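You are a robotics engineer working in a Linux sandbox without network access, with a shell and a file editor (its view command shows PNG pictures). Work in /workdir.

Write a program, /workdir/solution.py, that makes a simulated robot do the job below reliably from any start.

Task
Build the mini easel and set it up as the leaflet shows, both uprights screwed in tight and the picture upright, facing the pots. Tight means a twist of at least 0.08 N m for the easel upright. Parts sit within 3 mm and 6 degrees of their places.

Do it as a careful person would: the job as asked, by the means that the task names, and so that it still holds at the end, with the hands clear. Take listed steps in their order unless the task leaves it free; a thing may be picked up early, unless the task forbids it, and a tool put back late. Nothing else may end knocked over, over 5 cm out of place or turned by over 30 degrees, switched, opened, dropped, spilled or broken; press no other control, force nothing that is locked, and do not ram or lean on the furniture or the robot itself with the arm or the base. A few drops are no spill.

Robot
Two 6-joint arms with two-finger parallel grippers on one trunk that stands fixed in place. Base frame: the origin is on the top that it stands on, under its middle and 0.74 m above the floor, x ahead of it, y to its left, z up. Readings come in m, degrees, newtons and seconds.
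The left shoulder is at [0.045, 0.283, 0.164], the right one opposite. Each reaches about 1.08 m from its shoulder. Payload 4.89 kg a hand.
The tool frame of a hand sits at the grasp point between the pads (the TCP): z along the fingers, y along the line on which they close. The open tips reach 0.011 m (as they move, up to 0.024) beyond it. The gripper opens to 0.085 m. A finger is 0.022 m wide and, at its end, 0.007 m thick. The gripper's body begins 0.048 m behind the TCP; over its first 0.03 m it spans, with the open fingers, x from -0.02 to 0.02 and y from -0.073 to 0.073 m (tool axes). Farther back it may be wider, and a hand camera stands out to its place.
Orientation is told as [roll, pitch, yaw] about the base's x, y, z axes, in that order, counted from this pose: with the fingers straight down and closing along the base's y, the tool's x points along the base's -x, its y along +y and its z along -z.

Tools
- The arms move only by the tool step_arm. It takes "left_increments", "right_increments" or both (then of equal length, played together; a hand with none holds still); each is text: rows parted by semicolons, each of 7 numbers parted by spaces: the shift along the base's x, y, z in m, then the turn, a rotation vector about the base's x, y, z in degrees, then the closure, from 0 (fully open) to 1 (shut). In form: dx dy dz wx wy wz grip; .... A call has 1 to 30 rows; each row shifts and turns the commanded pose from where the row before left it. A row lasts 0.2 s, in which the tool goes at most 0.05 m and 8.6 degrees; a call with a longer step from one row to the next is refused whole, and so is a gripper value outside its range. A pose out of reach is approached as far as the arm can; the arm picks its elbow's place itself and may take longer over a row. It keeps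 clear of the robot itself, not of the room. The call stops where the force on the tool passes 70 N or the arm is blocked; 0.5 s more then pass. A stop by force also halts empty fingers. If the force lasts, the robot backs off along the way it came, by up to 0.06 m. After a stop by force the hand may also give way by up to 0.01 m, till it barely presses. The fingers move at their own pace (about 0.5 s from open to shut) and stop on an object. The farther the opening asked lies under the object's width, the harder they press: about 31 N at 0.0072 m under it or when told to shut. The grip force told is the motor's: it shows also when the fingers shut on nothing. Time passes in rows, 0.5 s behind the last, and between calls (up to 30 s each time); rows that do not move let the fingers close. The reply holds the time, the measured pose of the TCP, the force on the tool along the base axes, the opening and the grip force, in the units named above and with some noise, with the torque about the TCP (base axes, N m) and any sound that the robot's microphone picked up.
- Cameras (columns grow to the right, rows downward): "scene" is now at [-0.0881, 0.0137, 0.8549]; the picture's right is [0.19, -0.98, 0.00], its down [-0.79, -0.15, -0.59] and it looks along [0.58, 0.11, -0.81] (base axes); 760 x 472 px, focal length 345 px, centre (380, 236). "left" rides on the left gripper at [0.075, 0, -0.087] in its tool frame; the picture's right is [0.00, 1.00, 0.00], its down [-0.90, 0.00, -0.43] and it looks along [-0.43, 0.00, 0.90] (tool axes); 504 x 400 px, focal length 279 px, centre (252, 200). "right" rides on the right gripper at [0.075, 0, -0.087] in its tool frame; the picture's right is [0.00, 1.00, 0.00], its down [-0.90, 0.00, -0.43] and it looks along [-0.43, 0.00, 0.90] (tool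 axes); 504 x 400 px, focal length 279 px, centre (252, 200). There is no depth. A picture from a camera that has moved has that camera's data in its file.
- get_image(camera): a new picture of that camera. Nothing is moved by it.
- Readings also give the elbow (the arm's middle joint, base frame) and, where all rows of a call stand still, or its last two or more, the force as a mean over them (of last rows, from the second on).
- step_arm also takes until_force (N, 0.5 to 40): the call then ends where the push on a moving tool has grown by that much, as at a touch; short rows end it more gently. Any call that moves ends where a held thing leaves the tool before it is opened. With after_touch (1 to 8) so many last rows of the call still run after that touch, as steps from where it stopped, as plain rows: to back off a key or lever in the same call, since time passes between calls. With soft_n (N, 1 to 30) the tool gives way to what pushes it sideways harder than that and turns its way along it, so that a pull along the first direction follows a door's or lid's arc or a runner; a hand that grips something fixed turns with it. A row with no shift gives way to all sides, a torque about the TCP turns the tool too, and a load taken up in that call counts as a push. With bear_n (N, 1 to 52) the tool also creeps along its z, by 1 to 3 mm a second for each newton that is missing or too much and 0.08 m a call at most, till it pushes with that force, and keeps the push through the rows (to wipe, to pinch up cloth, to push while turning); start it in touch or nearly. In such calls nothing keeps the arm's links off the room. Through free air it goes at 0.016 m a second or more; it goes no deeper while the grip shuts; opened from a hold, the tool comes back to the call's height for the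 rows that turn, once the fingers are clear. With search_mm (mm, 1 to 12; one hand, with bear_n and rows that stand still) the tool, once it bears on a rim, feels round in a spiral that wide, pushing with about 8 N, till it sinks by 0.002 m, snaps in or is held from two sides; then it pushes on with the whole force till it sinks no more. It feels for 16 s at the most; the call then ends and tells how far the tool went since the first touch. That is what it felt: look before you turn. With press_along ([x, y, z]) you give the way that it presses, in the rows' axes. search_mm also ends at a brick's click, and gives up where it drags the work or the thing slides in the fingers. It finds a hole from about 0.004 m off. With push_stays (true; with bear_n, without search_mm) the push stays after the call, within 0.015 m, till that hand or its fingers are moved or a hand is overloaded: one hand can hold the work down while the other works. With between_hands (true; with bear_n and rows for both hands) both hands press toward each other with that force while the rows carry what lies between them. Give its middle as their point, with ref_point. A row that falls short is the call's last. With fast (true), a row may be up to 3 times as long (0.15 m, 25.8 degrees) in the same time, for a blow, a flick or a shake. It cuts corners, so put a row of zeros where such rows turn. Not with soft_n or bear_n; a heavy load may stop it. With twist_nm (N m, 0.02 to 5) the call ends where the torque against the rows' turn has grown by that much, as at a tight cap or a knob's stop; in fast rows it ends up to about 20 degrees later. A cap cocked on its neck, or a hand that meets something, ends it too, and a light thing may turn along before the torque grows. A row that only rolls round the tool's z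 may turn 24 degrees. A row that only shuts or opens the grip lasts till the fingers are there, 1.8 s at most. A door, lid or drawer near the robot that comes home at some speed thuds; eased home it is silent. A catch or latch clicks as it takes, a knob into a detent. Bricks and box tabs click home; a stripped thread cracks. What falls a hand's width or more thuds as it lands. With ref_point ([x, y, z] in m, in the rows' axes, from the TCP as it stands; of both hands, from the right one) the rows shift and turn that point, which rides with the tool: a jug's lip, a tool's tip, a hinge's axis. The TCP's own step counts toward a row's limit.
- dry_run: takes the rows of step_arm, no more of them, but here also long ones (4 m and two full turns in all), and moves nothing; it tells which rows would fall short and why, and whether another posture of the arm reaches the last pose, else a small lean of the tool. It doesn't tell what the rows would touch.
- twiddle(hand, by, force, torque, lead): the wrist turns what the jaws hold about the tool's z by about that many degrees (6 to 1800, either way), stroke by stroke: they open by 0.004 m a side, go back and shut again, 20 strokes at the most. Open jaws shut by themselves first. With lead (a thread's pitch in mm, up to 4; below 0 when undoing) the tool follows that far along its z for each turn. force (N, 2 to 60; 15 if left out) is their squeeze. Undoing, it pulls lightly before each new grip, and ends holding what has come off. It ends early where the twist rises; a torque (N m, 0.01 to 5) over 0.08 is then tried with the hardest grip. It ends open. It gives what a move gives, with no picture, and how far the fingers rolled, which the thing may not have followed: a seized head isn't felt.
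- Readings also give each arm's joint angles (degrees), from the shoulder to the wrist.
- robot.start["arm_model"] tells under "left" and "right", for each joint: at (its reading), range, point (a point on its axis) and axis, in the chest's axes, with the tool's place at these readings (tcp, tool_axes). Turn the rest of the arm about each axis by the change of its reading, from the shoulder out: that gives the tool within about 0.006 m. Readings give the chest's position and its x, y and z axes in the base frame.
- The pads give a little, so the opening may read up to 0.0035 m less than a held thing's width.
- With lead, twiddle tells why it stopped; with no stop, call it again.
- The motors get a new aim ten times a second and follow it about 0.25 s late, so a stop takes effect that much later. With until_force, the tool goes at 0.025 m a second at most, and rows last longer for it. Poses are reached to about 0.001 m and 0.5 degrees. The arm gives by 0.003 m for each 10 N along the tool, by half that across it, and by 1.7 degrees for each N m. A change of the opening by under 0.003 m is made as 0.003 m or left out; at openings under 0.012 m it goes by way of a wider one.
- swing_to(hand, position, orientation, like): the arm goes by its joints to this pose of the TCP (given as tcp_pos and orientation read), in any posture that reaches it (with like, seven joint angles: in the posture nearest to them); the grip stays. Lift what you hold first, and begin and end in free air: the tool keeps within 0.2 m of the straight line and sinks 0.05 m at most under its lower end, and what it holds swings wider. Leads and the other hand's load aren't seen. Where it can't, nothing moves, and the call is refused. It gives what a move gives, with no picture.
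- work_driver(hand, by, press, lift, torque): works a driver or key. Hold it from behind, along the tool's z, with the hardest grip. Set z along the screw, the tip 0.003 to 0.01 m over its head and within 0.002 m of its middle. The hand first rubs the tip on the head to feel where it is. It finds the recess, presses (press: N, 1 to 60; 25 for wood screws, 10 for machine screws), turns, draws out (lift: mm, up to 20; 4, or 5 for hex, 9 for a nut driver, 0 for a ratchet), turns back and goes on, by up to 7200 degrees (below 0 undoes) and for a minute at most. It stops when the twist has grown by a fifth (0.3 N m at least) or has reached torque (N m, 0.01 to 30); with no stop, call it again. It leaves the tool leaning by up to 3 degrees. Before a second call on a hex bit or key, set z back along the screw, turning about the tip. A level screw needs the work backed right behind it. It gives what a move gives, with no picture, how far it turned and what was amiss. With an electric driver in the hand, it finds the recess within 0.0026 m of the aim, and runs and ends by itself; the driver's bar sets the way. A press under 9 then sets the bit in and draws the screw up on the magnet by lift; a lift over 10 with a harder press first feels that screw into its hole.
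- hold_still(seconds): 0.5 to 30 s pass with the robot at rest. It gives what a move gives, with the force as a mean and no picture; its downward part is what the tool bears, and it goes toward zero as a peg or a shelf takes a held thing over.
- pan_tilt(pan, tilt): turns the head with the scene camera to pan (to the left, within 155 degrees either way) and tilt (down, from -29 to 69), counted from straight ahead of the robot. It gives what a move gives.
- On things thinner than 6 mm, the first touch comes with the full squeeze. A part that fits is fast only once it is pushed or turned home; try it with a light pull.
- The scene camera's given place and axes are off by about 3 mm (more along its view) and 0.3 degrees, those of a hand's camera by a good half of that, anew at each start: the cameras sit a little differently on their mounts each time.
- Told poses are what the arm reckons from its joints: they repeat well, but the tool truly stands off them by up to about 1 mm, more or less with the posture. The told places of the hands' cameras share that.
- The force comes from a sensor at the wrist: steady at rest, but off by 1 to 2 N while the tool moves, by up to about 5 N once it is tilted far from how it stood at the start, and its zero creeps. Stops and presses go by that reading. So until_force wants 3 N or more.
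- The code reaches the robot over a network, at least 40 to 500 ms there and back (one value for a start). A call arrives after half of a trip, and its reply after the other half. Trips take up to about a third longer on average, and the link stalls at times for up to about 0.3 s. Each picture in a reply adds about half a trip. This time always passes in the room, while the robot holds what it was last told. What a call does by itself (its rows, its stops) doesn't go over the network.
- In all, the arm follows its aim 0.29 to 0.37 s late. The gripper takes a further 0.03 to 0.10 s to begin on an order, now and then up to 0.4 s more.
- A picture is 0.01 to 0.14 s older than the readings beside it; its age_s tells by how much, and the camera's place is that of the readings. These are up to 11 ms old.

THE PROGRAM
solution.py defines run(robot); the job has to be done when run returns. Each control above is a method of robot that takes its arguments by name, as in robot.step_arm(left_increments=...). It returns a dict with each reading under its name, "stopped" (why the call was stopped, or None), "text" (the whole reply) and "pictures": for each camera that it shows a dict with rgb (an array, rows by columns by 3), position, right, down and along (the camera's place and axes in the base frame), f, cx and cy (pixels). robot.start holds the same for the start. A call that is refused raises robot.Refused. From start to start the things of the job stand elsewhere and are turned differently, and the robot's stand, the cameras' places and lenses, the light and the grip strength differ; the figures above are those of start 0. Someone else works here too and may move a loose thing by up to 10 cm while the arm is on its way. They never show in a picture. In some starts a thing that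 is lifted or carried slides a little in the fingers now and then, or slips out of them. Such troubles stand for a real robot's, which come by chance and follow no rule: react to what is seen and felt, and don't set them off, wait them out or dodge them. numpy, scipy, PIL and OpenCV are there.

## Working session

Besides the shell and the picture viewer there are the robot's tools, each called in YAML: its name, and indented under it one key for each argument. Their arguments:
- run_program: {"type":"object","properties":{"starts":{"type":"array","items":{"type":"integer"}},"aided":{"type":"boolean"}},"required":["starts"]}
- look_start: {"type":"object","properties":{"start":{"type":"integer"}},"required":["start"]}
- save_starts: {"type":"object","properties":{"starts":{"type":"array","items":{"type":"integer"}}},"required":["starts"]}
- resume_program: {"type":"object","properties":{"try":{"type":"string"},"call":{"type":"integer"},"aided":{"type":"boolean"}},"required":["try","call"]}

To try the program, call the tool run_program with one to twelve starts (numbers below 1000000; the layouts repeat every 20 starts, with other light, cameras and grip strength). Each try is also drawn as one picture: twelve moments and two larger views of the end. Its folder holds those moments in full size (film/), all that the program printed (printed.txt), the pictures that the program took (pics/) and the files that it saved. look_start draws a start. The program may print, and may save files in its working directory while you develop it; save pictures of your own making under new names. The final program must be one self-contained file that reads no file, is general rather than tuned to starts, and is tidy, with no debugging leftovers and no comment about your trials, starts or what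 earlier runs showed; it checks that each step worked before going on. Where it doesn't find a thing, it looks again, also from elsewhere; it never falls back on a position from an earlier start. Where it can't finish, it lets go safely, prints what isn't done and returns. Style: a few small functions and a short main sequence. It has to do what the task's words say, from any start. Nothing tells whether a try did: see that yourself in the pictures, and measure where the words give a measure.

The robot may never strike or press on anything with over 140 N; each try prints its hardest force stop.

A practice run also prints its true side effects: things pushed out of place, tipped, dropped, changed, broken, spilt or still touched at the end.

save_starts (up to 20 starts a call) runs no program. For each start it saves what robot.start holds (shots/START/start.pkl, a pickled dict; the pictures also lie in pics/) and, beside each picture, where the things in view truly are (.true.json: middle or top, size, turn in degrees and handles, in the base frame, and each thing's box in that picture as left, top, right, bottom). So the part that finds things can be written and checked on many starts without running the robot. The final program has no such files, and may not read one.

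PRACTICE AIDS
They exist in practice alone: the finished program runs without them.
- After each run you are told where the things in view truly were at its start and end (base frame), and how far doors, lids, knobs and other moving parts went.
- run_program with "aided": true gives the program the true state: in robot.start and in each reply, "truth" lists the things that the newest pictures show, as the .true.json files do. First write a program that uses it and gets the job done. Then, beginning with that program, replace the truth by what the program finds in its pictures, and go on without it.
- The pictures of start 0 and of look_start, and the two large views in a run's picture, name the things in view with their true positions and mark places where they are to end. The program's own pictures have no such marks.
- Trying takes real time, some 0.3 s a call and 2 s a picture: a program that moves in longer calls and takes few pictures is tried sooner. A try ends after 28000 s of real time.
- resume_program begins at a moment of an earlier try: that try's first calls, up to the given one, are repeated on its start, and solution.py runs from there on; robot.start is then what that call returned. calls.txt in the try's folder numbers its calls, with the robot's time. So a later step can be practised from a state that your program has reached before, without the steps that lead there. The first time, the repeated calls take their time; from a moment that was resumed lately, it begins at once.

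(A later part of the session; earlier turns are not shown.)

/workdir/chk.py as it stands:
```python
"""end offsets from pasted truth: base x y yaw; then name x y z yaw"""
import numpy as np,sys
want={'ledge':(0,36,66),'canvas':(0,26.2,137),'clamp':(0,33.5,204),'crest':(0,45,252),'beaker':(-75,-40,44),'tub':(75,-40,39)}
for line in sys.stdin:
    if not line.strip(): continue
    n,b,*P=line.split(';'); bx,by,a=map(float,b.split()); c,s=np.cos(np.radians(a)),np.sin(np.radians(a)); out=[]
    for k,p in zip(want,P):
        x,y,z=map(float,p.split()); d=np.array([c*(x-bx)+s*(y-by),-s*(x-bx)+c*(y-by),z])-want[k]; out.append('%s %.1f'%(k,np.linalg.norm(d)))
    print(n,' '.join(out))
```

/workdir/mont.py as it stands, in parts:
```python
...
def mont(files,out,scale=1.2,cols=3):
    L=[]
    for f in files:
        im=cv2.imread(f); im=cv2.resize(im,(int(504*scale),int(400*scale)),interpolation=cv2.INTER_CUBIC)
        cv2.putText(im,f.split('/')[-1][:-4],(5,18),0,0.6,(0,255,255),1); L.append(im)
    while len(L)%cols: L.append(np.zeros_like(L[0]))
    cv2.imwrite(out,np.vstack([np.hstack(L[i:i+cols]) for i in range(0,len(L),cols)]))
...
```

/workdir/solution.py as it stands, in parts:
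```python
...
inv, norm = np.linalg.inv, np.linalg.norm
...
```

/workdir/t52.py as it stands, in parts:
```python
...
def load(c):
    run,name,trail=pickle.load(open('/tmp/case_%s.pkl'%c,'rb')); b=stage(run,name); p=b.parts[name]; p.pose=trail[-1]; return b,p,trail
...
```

View /workdir/runs/035_start349/film.png

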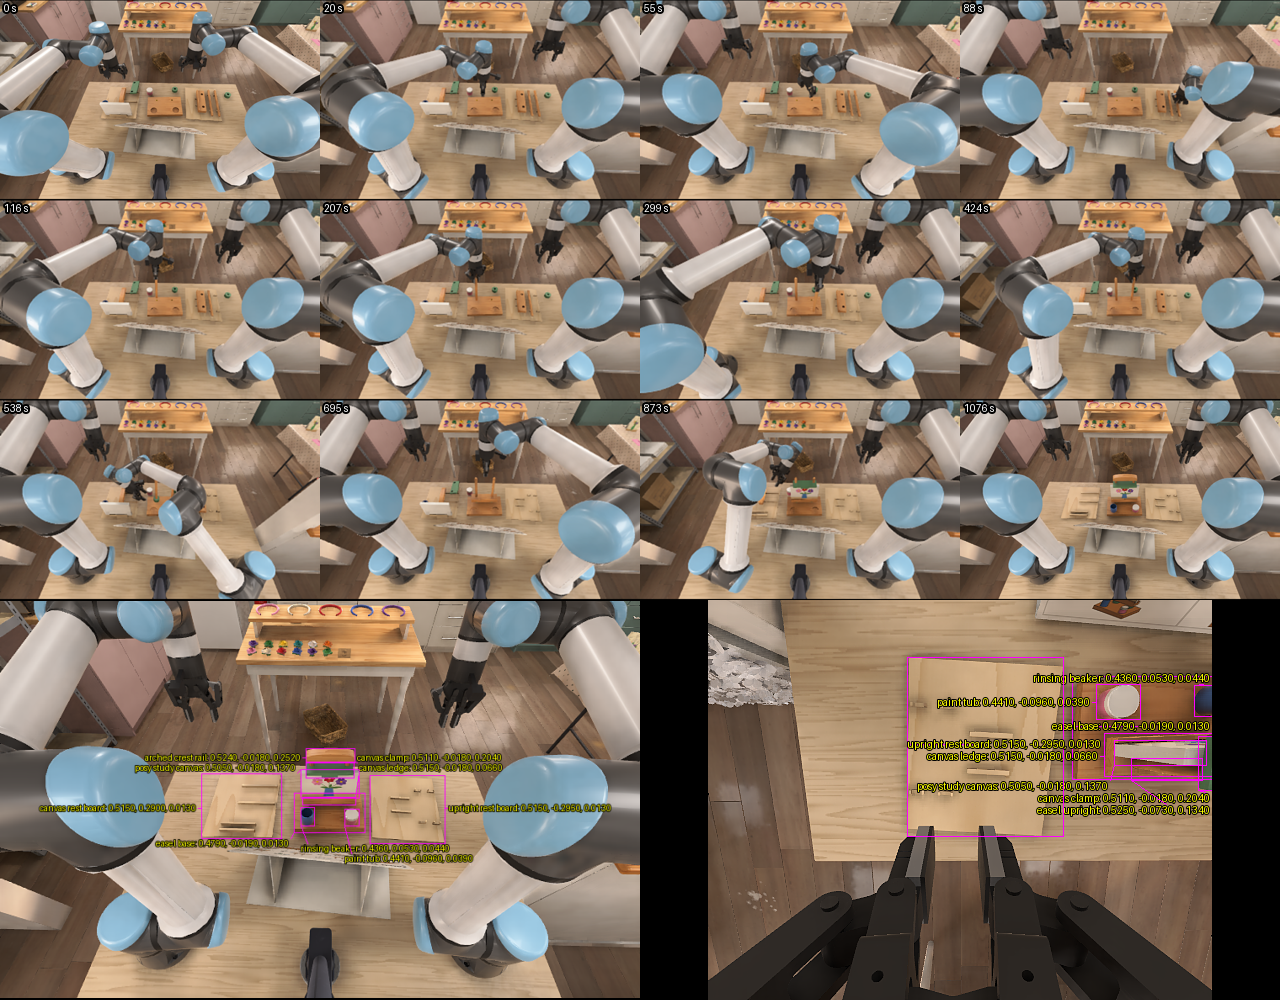

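```bash
cd /workdir; python3 chk.py <<'E'
361;502 -22 87;466 -21 66;474 -20 137;468 -20 204;457 -19 252;538 -99 44;546 50 39
362;507 -12 99;471 -19 66;481 -16 137;475 -18 204;463 -20 252;558 -79 44;535 68 39
344;438 10 86;402 13 66;410 12 137;404 12 204;392 13 252;472 -67 44;483 81 39
345;493 -82 92;457 -84 66;468 -82 137;460 -83 204;449 -84 252;536 -156 44;530 -6 39
346;440 -49 91;404 -51 66;412 -50 137;406 -49 204;394 -50 252;482 -123 44;480 26 39
347;508 -17 95;472 -21 66;480 -20 137;475 -20 204;463 -22 252;554 -90 44;541 60 39
348;497 -103 88;461 -102 66;471 -103 137;463 -102 204;452 -102 252;533 -181 44;540 -31 39
349;479 -19 -88;515 -18 66;505 -18 137;511 -18 204;524 -18 252;436 53 44;441 -96 39
350;548 -30 68;515 -17 66;524 -21 137;517 -17 204;507 -13 252;559 -114 44;614 25 39
351;492 -59 92;455 -61 66;466 -60 137;459 -61 204;447 -61 252;534 -132 44;528 16 39
352;451 -53 90;415 -53 66;423 -53 137;418 -53 204;405 -53 252;490 -128 44;491 21 39
353;453 35 -98;488 30 66;478 32 137;486 31 204;497 29 252;424 115 44;403 -34 39
E
for s in 349 353; do ls runs/035_start$s/pics | tail -8; tail -12 runs/035_start$s/calls.txt | cut -c1-150; done; cat mont.py
```

```text
361 ledge 0.9 canvas 1.9 clamp 0.6 crest 0.6 beaker 0.0 tub 0.8
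362 ledge 1.4 canvas 0.2 clamp 1.3 crest 1.1 beaker 0.9 tub 0.4
344 ledge 0.5 canvas 1.9 clamp 0.7 crest 1.1 beaker 0.9 tub 1.0
345 ledge 0.7 canvas 1.5 clamp 0.5 crest 1.1 beaker 0.6 tub 0.5
346 ledge 1.4 canvas 1.9 clamp 0.8 crest 1.0 beaker 0.8 tub 1.5
347 ledge 0.9 canvas 2.0 clamp 0.4 crest 1.1 beaker 1.8 tub 1.2
348 ledge 0.3 canvas 0.9 clamp 0.5 crest 0.6 beaker 2.1 tub 1.6
349 ledge 0.3 canvas 0.2 clamp 1.5 crest 0.6 beaker 1.6 tub 0.9
350 ledge 0.6 canvas 0.9 clamp 0.5 crest 0.7 beaker 2.1 tub 0.9
351 ledge 1.3 canvas 0.2 clamp 1.0 crest 0.4 beaker 0.8 tub 1.9
352 ledge 0.0 canvas 1.8 clamp 0.5 crest 1.0 beaker 1.0 tub 1.0
353 ledge 0.6 canvas 1.1 clamp 0.7 crest 0.6 beaker 0.2 tub 0.3
375_left.json
375_left.png
377_left.json
377_left.png
385_left.json
385_left.png
388_left.json
388_left.png
336 1046.7 s step_arm
337 1048.5 s step_arm
338 1050.8 s step_arm
339 1052.9 s step_arm
340 1054.0 s step_arm
341 1055.7 s step_arm
342 1057.5 s step_arm
343 1057.6 s get_image
344 1065.5 s step_arm
345 1067.2 s step_arm
346 1067.3 s get_image
347 1075.8 s step_arm
422_left.json
422_left.png
423_right.json
423_right.png
424_scene.json
424_scene.png
433_scene.json
433_scene.png
378 1192.1 s get_image
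379 1192.4 s get_image
380 1192.8 s get_image
381 1197.8 s step_arm
382 1199.2 s step_arm
383 1202.6 s step_arm
384 1204.0 s step_arm
385 1206.8 s step_arm
386 1208.5 s step_arm
387 1210.7 s step_arm
388 1215.7 s step_arm
389 1215.9 s get_image
import sys,cv2,numpy as np,glob
def mont(files,out,scale=1.2,cols=3):
    L=[]
    for f in files:
        im=cv2.imread(f); im=cv2.resize(im,(int(504*scale),int(400*scale)),interpolation=cv2.INTER_CUBIC)
        cv2.putText(im,f.split('/')[-1][:-4],(5,18),0,0.6,(0,255,255),1); L.append(im)
    while len(L)%cols: L.append(np.zeros_like(L[0]))
    cv2.imwrite(out,np.vstack([np.hstack(L[i:i+cols]) for i in range(0,len(L),cols)]))
if __name__=='__main__':
    run=glob.glob('runs/%03d_*'%int(sys.argv[1]))[0]; scale=float(sys.argv[2]); cols=int(sys.argv[3])
    files=[sorted(glob.glob(f'{run}/pics/{int(n):03d}_*.png'))[0] for n in sys.argv[4:]]
    mont(files,'view/a.png',scale,cols)
```

```bash
cd /workdir; for s in 361 362 344 345 346 347 348 349 350 351 352 353; do echo "== $s"; grep -n -i "twiddle" runs/035_start$s/calls.txt | cut -c1-230; done | head -120
```

```text
== 361
70:70 242.9 s twiddle
71:71 276.4 s twiddle
115:115 450.9 s twiddle
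116:116 474.9 s twiddle
== 362
70:70 233.7 s twiddle
71:71 255.9 s twiddle
116:116 422.5 s twiddle
117:117 444.9 s twiddle
== 344
61:61 220.7 s twiddle
62:62 254.9 s twiddle
121:121 448.1 s twiddle
122:122 482.2 s twiddle
== 345
70:70 222.0 s twiddle
71:71 255.1 s twiddle
115:115 418.4 s twiddle
116:116 441.0 s twiddle
== 346
77:77 253.0 s twiddle
78:78 275.0 s twiddle
122:122 438.4 s twiddle
123:123 461.6 s twiddle
== 347
58:58 212.1 s twiddle
59:59 247.8 s twiddle
103:103 401.1 s twiddle
104:104 434.8 s twiddle
== 348
84:84 268.7 s twiddle
85:85 290.6 s twiddle
129:129 462.0 s twiddle
130:130 484.0 s twiddle
== 349
58:58 207.2 s twiddle
59:59 229.8 s twiddle
118:118 424.3 s twiddle
119:119 448.7 s twiddle
== 350
70:70 243.1 s twiddle
71:71 265.1 s twiddle
115:115 434.5 s twiddle
116:116 456.9 s twiddle
== 351
58:58 211.8 s twiddle
59:59 234.3 s twiddle
103:103 403.0 s twiddle
104:104 427.4 s twiddle
== 352
71:71 260.2 s twiddle
72:72 282.3 s twiddle
116:116 451.3 s twiddle
117:117 474.9 s twiddle
== 353
70:70 236.3 s twiddle
71:71 258.3 s twiddle
115:115 421.3 s twiddle
116:116 443.4 s twiddle
```

```bash
cd /workdir; cat src/h_main.py; for s in 349 353; do ls runs/035_start$s/pics | grep png | tr '\n' ' '; echo; done
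```

```text
# ---------------------------------------------------------------- the job

def persist(bench, step, *arguments, tries=14):
    """Does a step, and after a mishap takes a new look at the table and tries again, at last with narrower margins."""
    trouble, vain_searches = None, 0
    for attempt in range(tries):
        for arm in bench.arms:
            arm.daring = np.clip(attempt - 2, 0, 6)
        try:
            if trouble:
                bench.survey(bench.base)
                if isinstance(trouble, BadHold) or attempt % 3 == 0:
                    empty_hands(bench)
            return step(*arguments)
        except Trouble as mishap:
            trouble = mishap
            print('%s: %s' % (step.__name__, trouble))
            vain_searches += isinstance(trouble, Missing)
            if vain_searches == 3:
                break
            for arm in bench.arms:
                if arm.pose is not arm.home and not isinstance(trouble, Slipped):
                    arm.mishaps.append(arm.pose)
    raise trouble


def empty_hands(bench):
    for arm in bench.arms:
        if arm.held:
            set_down(bench, arm)


def cramped(bench):
    """Whether the leaflet keeps an arm from reaching out over its side of the table."""
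    return any(arm.room(shift(520, arm.side * 450, 100) @ DOWN, [bench.leaflet])[0] < 0 for arm in bench.arms)


def build(bench):
    """Follows the leaflet, which is slid out of the arms' way meanwhile if need be."""
    leaflet_place, moved = bench.leaflet.pose, cramped(bench)
    if moved:
        persist(bench, slide_leaflet, bench, shift(max(leaflet_place[0, 3], 200)) @ turn(Z, 90))
    try:
        for arm in bench.arms:
            persist(bench, bench.calibrate, arm)
        for name in STEPS:
            persist(bench, install, bench, bench.parts[name])
    finally:
        persist(bench, empty_hands, bench)
        if moved:
            persist(bench, slide_leaflet, bench, leaflet_place)
        for arm in bench.arms:
            persist(bench, bench.park, arm)


def run(robot):
    bench = Bench(robot)
    try:
        for arm in bench.arms:
            arm.unfold()
        persist(bench, bench.take_stock)
        build(bench)
        print('The easel is built.')
    except Trouble as trouble:
        missing = [name for name in STEPS if bench.parts[name] not in bench.seated]
        print('Gave up, because %s. Not in place: %s.' % (trouble, ', '.join(missing) or 'the leaflet or the hands'))
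000_left.png 000_right.png 000_scene.png 001_scene.png 005_left.png 006_right.png 007_scene.png 010_left.png 013_left.png 015_left.png 019_right.png 022_right.png 026_right.png 029_right.png 031_right.png 034_right.png 037_right.png 045_right.png 047_left.png 057_left.png 060_left.png 081_left.png 083_left.png 087_right.png 089_right.png 091_right.png 094_right.png 100_right.png 103_left.png 112_left.png 114_left.png 128_left.png 130_left.png 150_left.png 152_left.png 155_right.png 159_right.png 161_right.png 163_right.png 170_right.png 172_right.png 182_right.png 185_right.png 187_right.png 189_right.png 191_right.png 194_right.png 200_right.png 202_right.png 212_right.png 214_right.png 216_right.png 218_right.png 220_right.png 223_right.png 229_right.png 231_right.png 241_right.png 243_right.png 246_left.png 248_left.png 250_left.png 253_left.png 259_left.png 261_left.png 271_left.png 273_left.png 275_left.png 277_left.png 280_left.png 283_left.png 289_left.png 291_left.png 300_left.png 302_left.png 304_left.png 307_left.png 309_left.png 311_left.png 317_left.png 319_left.png 328_left.png 330_left.png 332_left.png 334_left.png 336_left.png 338_left.png 344_left.png 347_left.png 356_left.png 358_left.png 360_left.png 363_left.png 365_left.png 368_left.png 375_left.png 377_left.png 385_left.png 388_left.png 
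000_left.png 000_right.png 000_scene.png 001_scene.png 005_left.png 006_right.png 007_scene.png 008_left.png 010_right.png 011_scene.png 023_scene.png 025_left.png 028_left.png 030_left.png 034_right.png 037_right.png 041_right.png 044_right.png 046_right.png 049_right.png 052_right.png 060_right.png 062_left.png 072_left.png 074_left.png 095_left.png 097_left.png 101_right.png 103_right.png 105_right.png 108_right.png 114_right.png 117_left.png 126_left.png 128_left.png 147_left.png 149_left.png 152_right.png 155_right.png 157_right.png 160_left.png 167_left.png 169_left.png 179_left.png 181_left.png 183_left.png 185_left.png 188_left.png 191_right.png 197_right.png 200_right.png 209_right.png 212_right.png 214_right.png 216_right.png 218_right.png 221_right.png 227_left.png 228_right.png 229_scene.png 231_right.png 233_right.png 235_right.png 238_right.png 244_right.png 246_right.png 256_right.png 258_right.png 261_left.png 263_left.png 265_left.png 267_left.png 274_left.png 276_left.png 285_left.png 287_left.png 290_left.png 292_left.png 294_left.png 296_left.png 303_left.png 305_left.png 314_left.png 316_left.png 318_left.png 320_left.png 322_left.png 325_left.png 331_left.png 333_left.png 341_left.png 343_left.png 345_left.png 347_left.png 350_left.png 352_left.png 358_left.png 359_right.png 360_scene.png 362_left.png 364_left.png 366_left.png 368_left.png 374_left.png 377_left.png 386_left.png 388_left.png 391_left.png 393_left.png 395_left.png 398_left.png 406_left.png 408_left.png 416_left.png 419_left.png 422_left.png 423_right.png 424_scene.png 433_scene.png 
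```

```bash
cd /workdir; python3 - <<'E'
from mont import mont
a='runs/035_start349/pics/';b='runs/035_start353/pics/'
mont([a+'214_right.png',a+'243_right.png',a+'275_left.png',b+'212_right.png',b+'258_right.png',b+'290_left.png'],'view/a.png',1.1,3)
import cv2,numpy as np,glob
L=[]
for s in [361,362,344,345,346,347,348,349,350,351,352,353]:
    f=sorted(glob.glob(f'runs/035_start{s}/film/11_*.png'))[0]
    im=cv2.imread(f);h,w=im.shape[:2]
    c=im[int(h*.28):int(h*.72),int(w*.25):int(w*.75)]
    c=cv2.resize(c,(480,262),interpolation=cv2.INTER_CUBIC);cv2.putText(c,str(s),(5,20),0,.7,(0,255,255),2);L.append(c)
cv2.imwrite('view/b.png',np.vstack([np.hstack(L[i:i+3]) for i in range(0,12,3)]))
E
```

```text
(no output)
```

View /workdir/view/a.png

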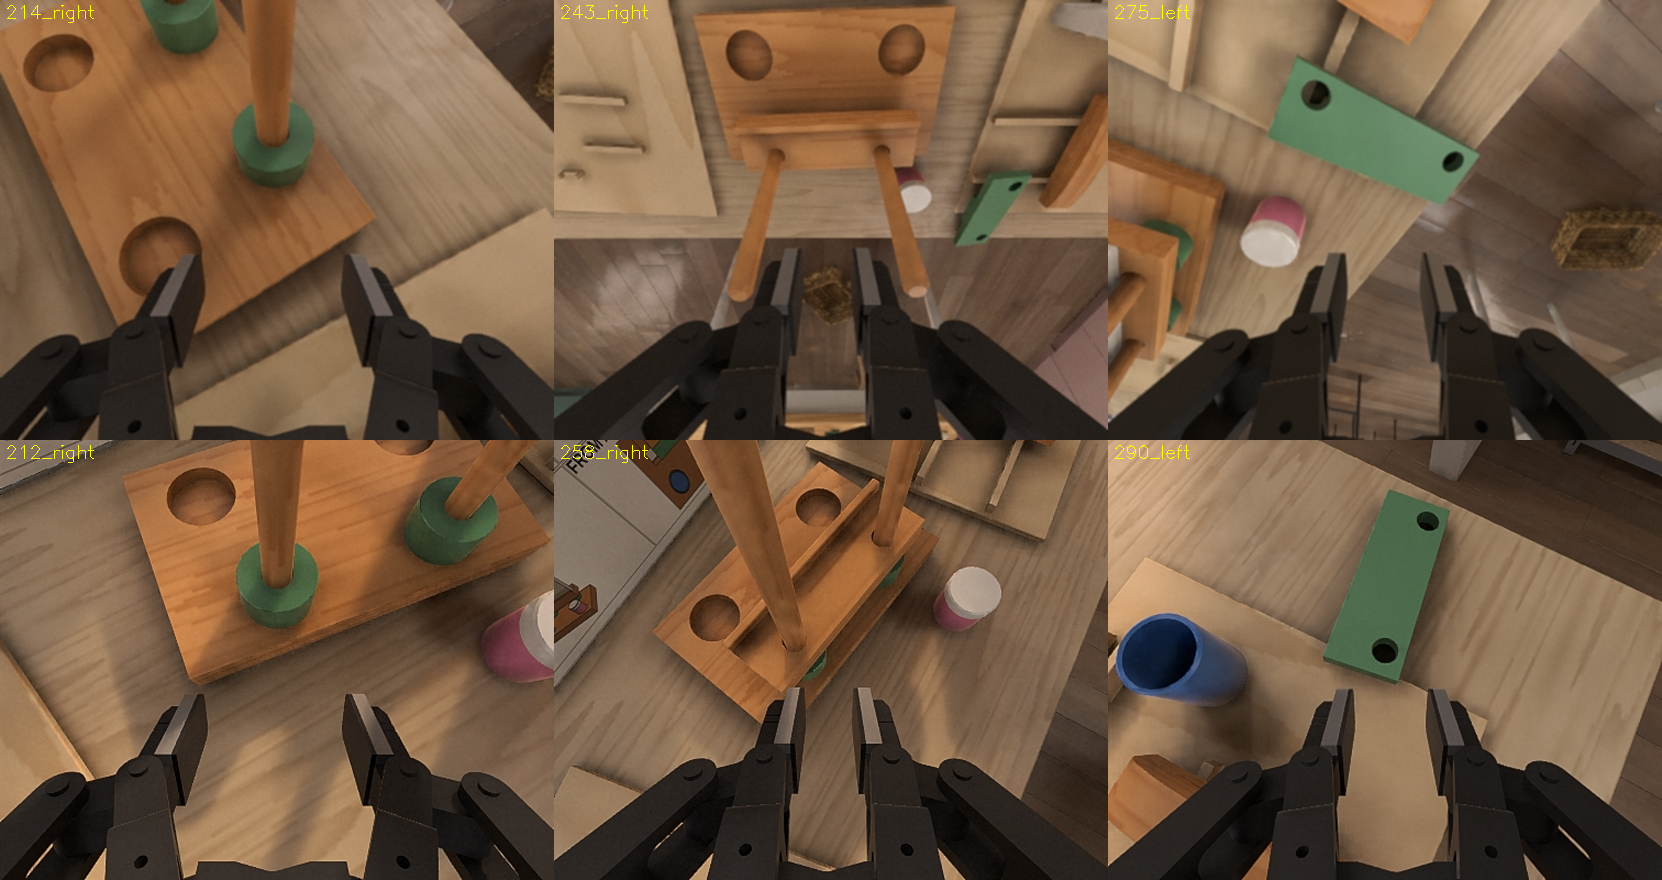

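View /workdir/view/b.png

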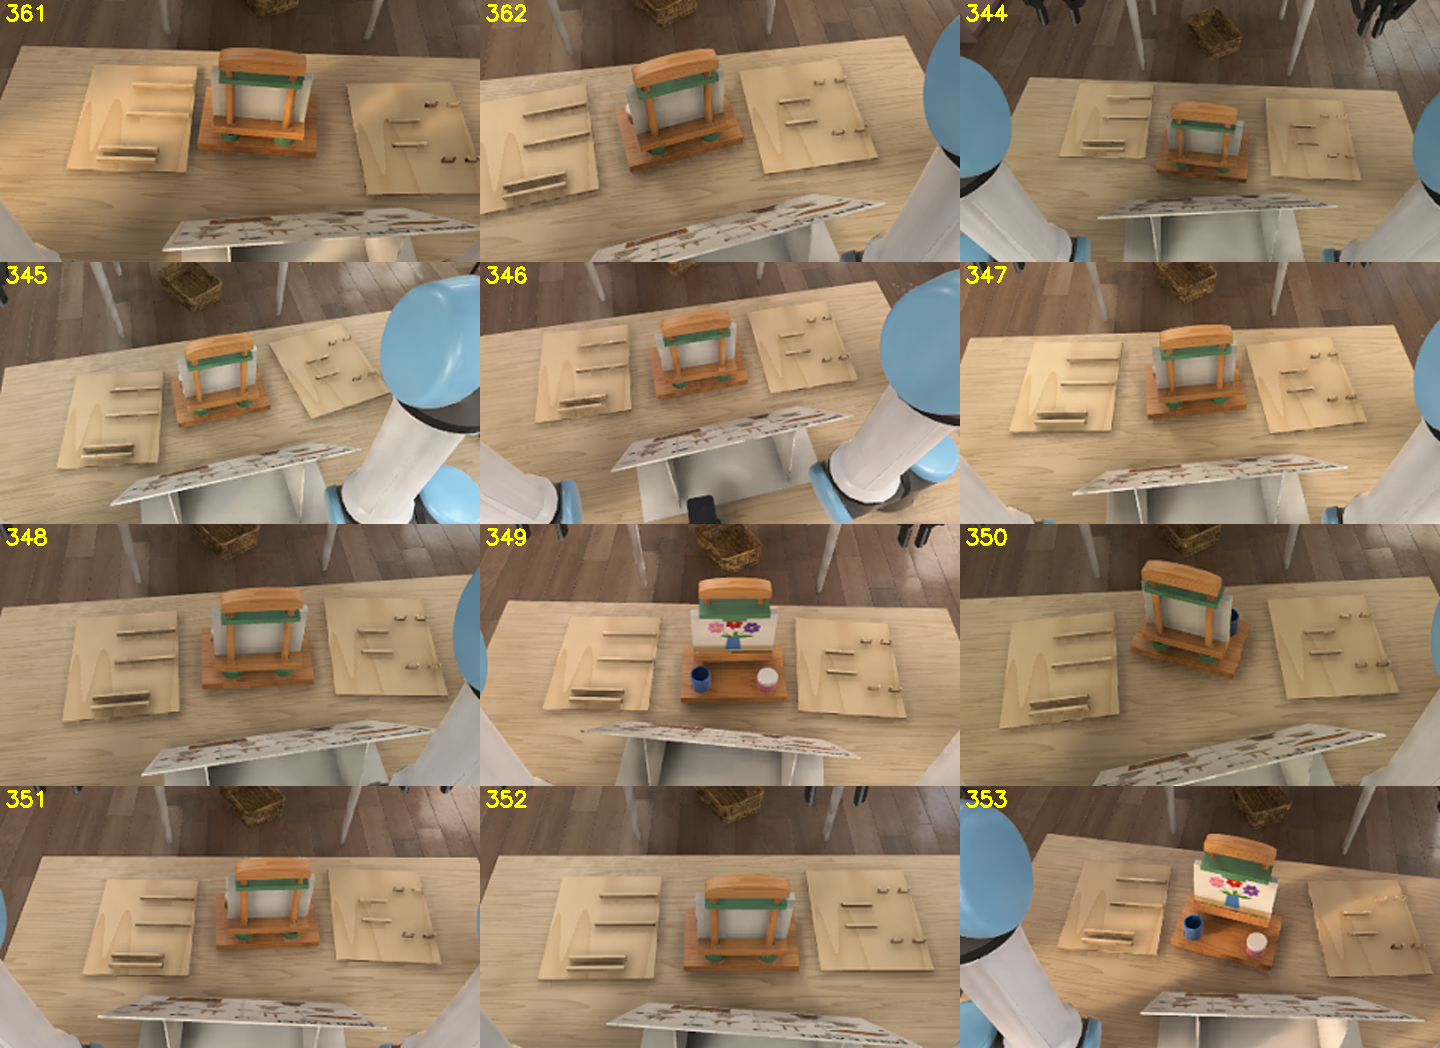

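```bash
cd /workdir; python3 - <<'E'
import cv2,numpy as np,glob,json
B={361:(502,-22,87),362:(507,-12,99),344:(438,10,86),345:(493,-82,92),346:(440,-49,91),347:(508,-17,95),348:(497,-103,88),350:(548,-30,68),351:(492,-59,92),352:(451,-53,90)}
L=[]
for s,(bx,by,a) in B.items():
    c,sn=np.cos(np.radians(a)),np.sin(np.radians(a))
    ex,ey=np.array([c,sn,0]),np.array([-sn,c,0]);o=np.array([bx,by,0.])
    P=lambda x,z:(o+ex*x+ey*20+np.array([0,0,z]))/1000
    fs=sorted(glob.glob(f'runs/035_start{s}/pics/*_[lr]*.json'))[-22:]
    best=None
    for f in fs:
        j=json.load(open(f)); 
        pos=np.array(j['position']);R=np.array([j['right'],j['down'],j['along']])
        pts=np.array([P(-80,200),P(80,200),P(80,75),P(-80,75)])
        q=(pts-pos)@R.T
        if (q[:,2]<.02).any():continue
        uv=q[:,:2]/q[:,2:]*j['f']+[j['cx'],j['cy']]
        front=-(pos-P(0,137))@ey/np.linalg.norm(pos-P(0,137))
        if front<.1: continue
        m=np.zeros((400,504),np.uint8);cv2.fillConvexPoly(m,uv.astype(np.int32),1);m[250:]=0
        sc=m.sum()/max(cv2.contourArea(uv.astype(np.float32)),1)*front**.5
        if best is None or sc>best[0]:best=(sc,f,uv)
    if best is None: print(s,'none'); L.append(np.zeros((250,320,3),np.uint8)); continue
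    im=cv2.imread(best[1][:-4]+'png')
    H=cv2.getPerspectiveTransform(best[2].astype(np.float32),np.float32([[0,0],[320,0],[320,250],[0,250]]))
    w=cv2.warpPerspective(im,H,(320,250));cv2.putText(w,f'{s} {best[1].split("/")[-1][:-5]}',(5,18),0,.55,(0,0,255),2);L.append(w)
cv2.imwrite('view/a.png',np.vstack([np.hstack(L[:5]),np.hstack(L[5:])]))
E
grep -n -A32 "^def screw" solution.py; cmp solution.py runs/035_start349/solution.py && echo same; grep -n -i -E "open\(|pickle|truth|debug|imwrite|start [0-9]|trial|\.save|import " solution.py; grep -n "print(" solution.py; wc -l solution.py
```

```text
1365:def screw_in(bench, arm, rod):
1366-    """Feels for the socket, where the stud sinks deeper than on the wood beside it, and screws the rod in until it is tight."""
1367-    tools, scores = placings(bench, arm, rod, arm.hold, 16)
1368-    miss = np.abs(arm_balls(arm.side, tools)[2] + 120) + 360 * (scores == -np.inf)
1369-    for home in aims(bench, arm, rod, tools[miss.argmin()]):
1370-        surface = touch(arm, shift(*-10 * bench.base.pose[:3, 1]) @ home)
1371-        arm.line(shift(z=9) @ arm.pose, 10)
1372-        if touch(arm, home) < surface - 0.8:
1373-            break
1374-    arm.held = None
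1375-    arm.play([arm.pose @ turn(Z, 8 * row) for row in range(1, 31)], bear_n=4)
1376-    arm.width = 30
1377-    for _ in range(3):
1378-        reply = arm.call('twiddle', hand=arm.name, by=1080, lead=PITCH, torque=0.12)
1379-        tight = 'twist' in str(reply['stopped'])
1380-        if tight:
1381-            break
1382-    else:
1383-        arm.take(rod, 16)
1384-    arm.line(shift(z=60) @ arm.pose, 15)
1385-    if not tight:
1386-        raise Trouble('the %s does not get tight' % rod.name)
1387-
1388-
1389-def install(bench, part):
1390-    """One step of the leaflet, from wherever the part is now."""
1391-    if not bench.holder(part):
1392-        maybe_home = part.pose is None or norm(between(bench.place_of(part), part.pose)[:3]) < 10
1393-        if maybe_home and bench.confirm(part, bench.arm_for(bench.base)):
1394-            return
1395-        fetch(bench, part)
1396-    arm = bench.holder(part)
1397-    if placings(bench, arm, part, arm.hold, arm.opening)[1].max(initial=-np.inf) == -np.inf:
same
7:from contextlib import suppress
8:from copy import copy
9:from functools import cached_property, lru_cache
10:from itertools import chain, islice, product
12:import cv2
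13:import numpy as np
14:from scipy.spatial import ConvexHull
15:from scipy.spatial.distance import cdist
16:from scipy.spatial.transform import Rotation
1347:            print('the %s slipped over its place' % part.name)
1486:            print('%s: %s' % (step.__name__, trouble))
1532:        print('The easel is built.')
1535:        print('Gave up, because %s. Not in place: %s.' % (trouble, ', '.join(missing) or 'the leaflet or the hands'))
1535 solution.py
```

View /workdir/view/a.png

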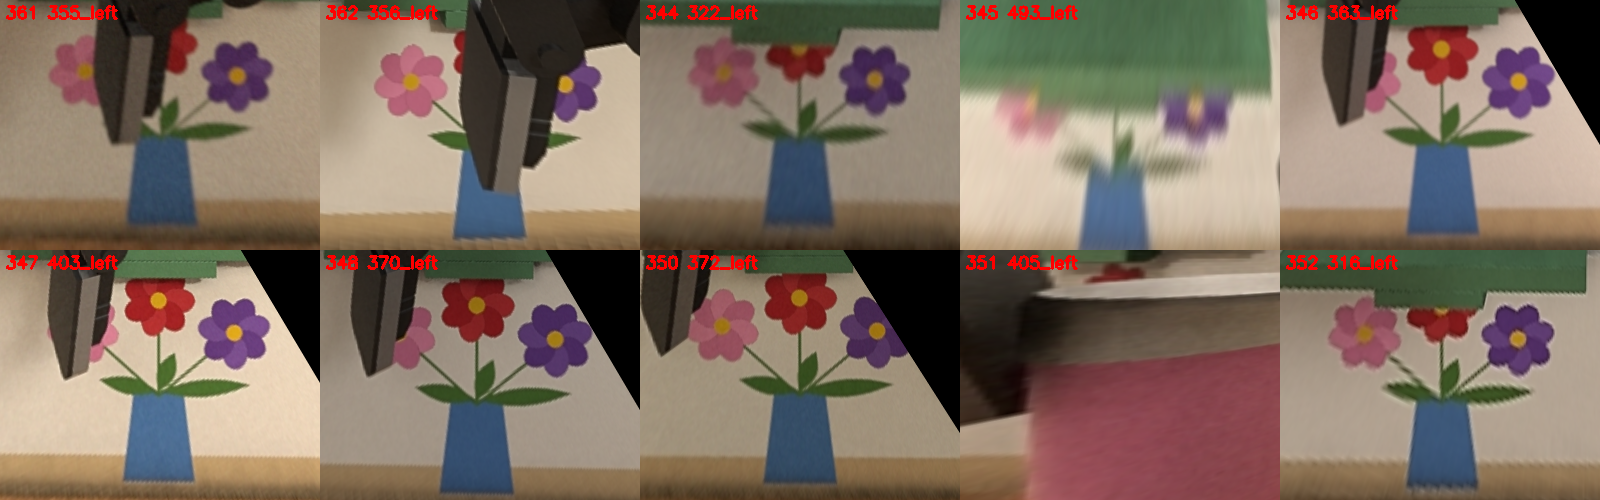

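```bash
cd /workdir; ls runs/035_start351/pics | grep png | tail -22 | tr '\n' ' '; echo; ls runs/035_start345/pics | grep png | sed -n 30,100p | tr '\n' ' '; echo; cat runs/035_start345/printed.txt; sed -n 1396,1440p solution.py
```

```text
351_left.png 353_left.png 355_left.png 358_left.png 365_left.png 366_right.png 367_scene.png 369_left.png 371_left.png 373_left.png 376_left.png 382_left.png 383_right.png 384_scene.png 391_left.png 393_left.png 395_left.png 397_left.png 405_left.png 407_left.png 415_left.png 418_left.png 
105_right.png 108_right.png 114_right.png 116_left.png 125_left.png 128_left.png 147_left.png 149_left.png 152_right.png 154_right.png 157_right.png 159_right.png 165_right.png 167_right.png 174_right.png 176_right.png 182_right.png 184_right.png 191_right.png 193_right.png 199_right.png 201_right.png 208_right.png 210_right.png 216_right.png 218_right.png 225_right.png 227_right.png 233_left.png 234_right.png 235_scene.png 242_right.png 244_right.png 247_right.png 249_right.png 255_right.png 257_right.png 267_right.png 269_right.png 271_right.png 273_right.png 275_right.png 279_right.png 285_left.png 286_right.png 287_scene.png 289_right.png 292_right.png 294_right.png 297_left.png 305_left.png 307_left.png 317_left.png 320_left.png 323_right.png 325_right.png 327_right.png 331_right.png 337_right.png 339_right.png 345_right.png 347_right.png 353_right.png 355_right.png 365_right.png 367_right.png 370_left.png 372_left.png 374_left.png 377_left.png 383_left.png 
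install: the collar 1 does not go home
install: the collar 2 slipped out of the fingers
The easel is built.
    arm = bench.holder(part)
    if placings(bench, arm, part, arm.hold, arm.opening)[1].max(initial=-np.inf) == -np.inf:
        hand_over(bench, arm, part)
        arm = arm.other
    (screw_in if 'upright' in part.name else build_in)(bench, arm, part)
    if not bench.confirm(part, arm):
        raise Trouble('the %s is not in its place' % part.name)


def free_places(bench, part):
    """Poses in which the part could rest on the bare table, from the middle outward."""
    spots = [np.array([x, y, 0]) for x in range(360, 660, 35) for y in np.arange(80, 1130, 35) + bench.edge]
    for rest, place in product(part.rests, sorted(spots, key=lambda spot: norm(spot - (550, part.centre()[1] / 2, 0)))):
        yaws = [0] if len(part.twins) > 2 and rest[2, 2] > 0.9 else range(0, 360, 30)
        poses = np.array([shift(*place) @ turn(Z, yaw) @ rest for yaw in yaws])
        points = apply(poses, part.skin)
        yield from poses[bench.on_table(points) & (gaps(points, 0, bench.things(part), table=False).min(1) > 15)]


def set_down(bench, arm):
    """Stands what the arm holds on a free spot, if possible on one from where it can be taken and built in."""
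    part, options = arm.held, []
    choices = [choice for choice in holds(bench, part) if choice[3] > UNFIT]
    for place in free_places(bench, part):
        tools = place @ part.twins @ inv(arm.hold)
        tools = tools[tools[:, 2, 2] < -0.3]
        scores = ease(bench, arm, part, tools, LIFT, arm.opening + 14)
        if scores.max(initial=0) > 0:
            later = [pick[0] for pick in picks(bench, part, place, choices)]
            options.append((min(scores.max(), 8) + max(later, default=UNFIT) - len(options) / 3, tools[scores.argmax()]))
            if len(options) > (8 if later else 60):
                break
    bench.reach(arm, [shift(*LIFT) @ tool for _, tool in sorted(options, key=lambda option: -option[0])], 0)
    lower(arm, shift(*-LIFT) @ arm.pose, 15)
    arm.release()
    arm.line(shift(*LIFT) @ arm.pose, 20)


def grip_leaflet(bench, goal):
    """Takes the leaflet by its upper edge, so that the arm has room all the way to the goal. Returns the arm."""
    leaflet, options = bench.leaflet, []
    stations = glide(leaflet.pose, goal, pace=30)
    ghosts = [leaflet.at(frame) for frame in (leaflet.pose, stations[len(stations) // 2], goal)]
    for arm, (tool, width) in product(bench.arms, leaflet.grasps):
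        way = -60 * (leaflet.pose @ tool)[:3, 2]
```

```bash
cd /workdir; python3 - <<'E'
from mont import mont
a='runs/035_start351/pics/';b='runs/035_start345/pics/'
mont([a+'418_left.png',a+'382_left.png',a+'391_left.png',b+'227_right.png',b+'233_left.png',b+'242_right.png'],'view/a.png',1.0,3)
E
sed -n 150,200p runs/035_start345/calls.txt | tr '\n' ';'
```

```text
150 510.6 s step_arm;151 512.8 s step_arm;152 512.9 s get_image;153 515.2 s step_arm;154 515.3 s get_image;155 518.3 s step_arm;156 519.8 s step_arm;157 521.7 s step_arm;158 523.4 s step_arm;159 525.6 s step_arm;160 525.6 s get_image;161 528.0 s step_arm;162 528.1 s get_image;163 531.2 s step_arm;164 532.6 s step_arm;165 534.9 s step_arm;166 536.6 s step_arm;167 538.8 s step_arm;168 538.9 s get_image;169 541.2 s step_arm;170 541.3 s get_image;171 544.3 s step_arm;172 546.0 s step_arm;173 548.1 s step_arm;174 549.8 s step_arm;175 551.9 s step_arm;176 552.0 s get_image;177 554.4 s step_arm;178 554.5 s get_image;179 557.5 s step_arm;180 559.0 s step_arm;181 560.9 s step_arm;182 562.6 s step_arm;183 564.8 s step_arm;184 564.9 s get_image;185 567.2 s step_arm;186 567.3 s get_image;187 570.3 s step_arm;188 571.8 s step_arm;189 573.8 s step_arm;190 575.4 s step_arm;191 577.6 s step_arm;192 577.7 s get_image;193 580.0 s step_arm;194 580.1 s get_image;195 583.0 s step_arm;196 584.5 s step_arm;197 586.4 s step_arm;198 588.1 s step_arm;199 591.4 s step_arm;200 591.5 s get_image;
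```

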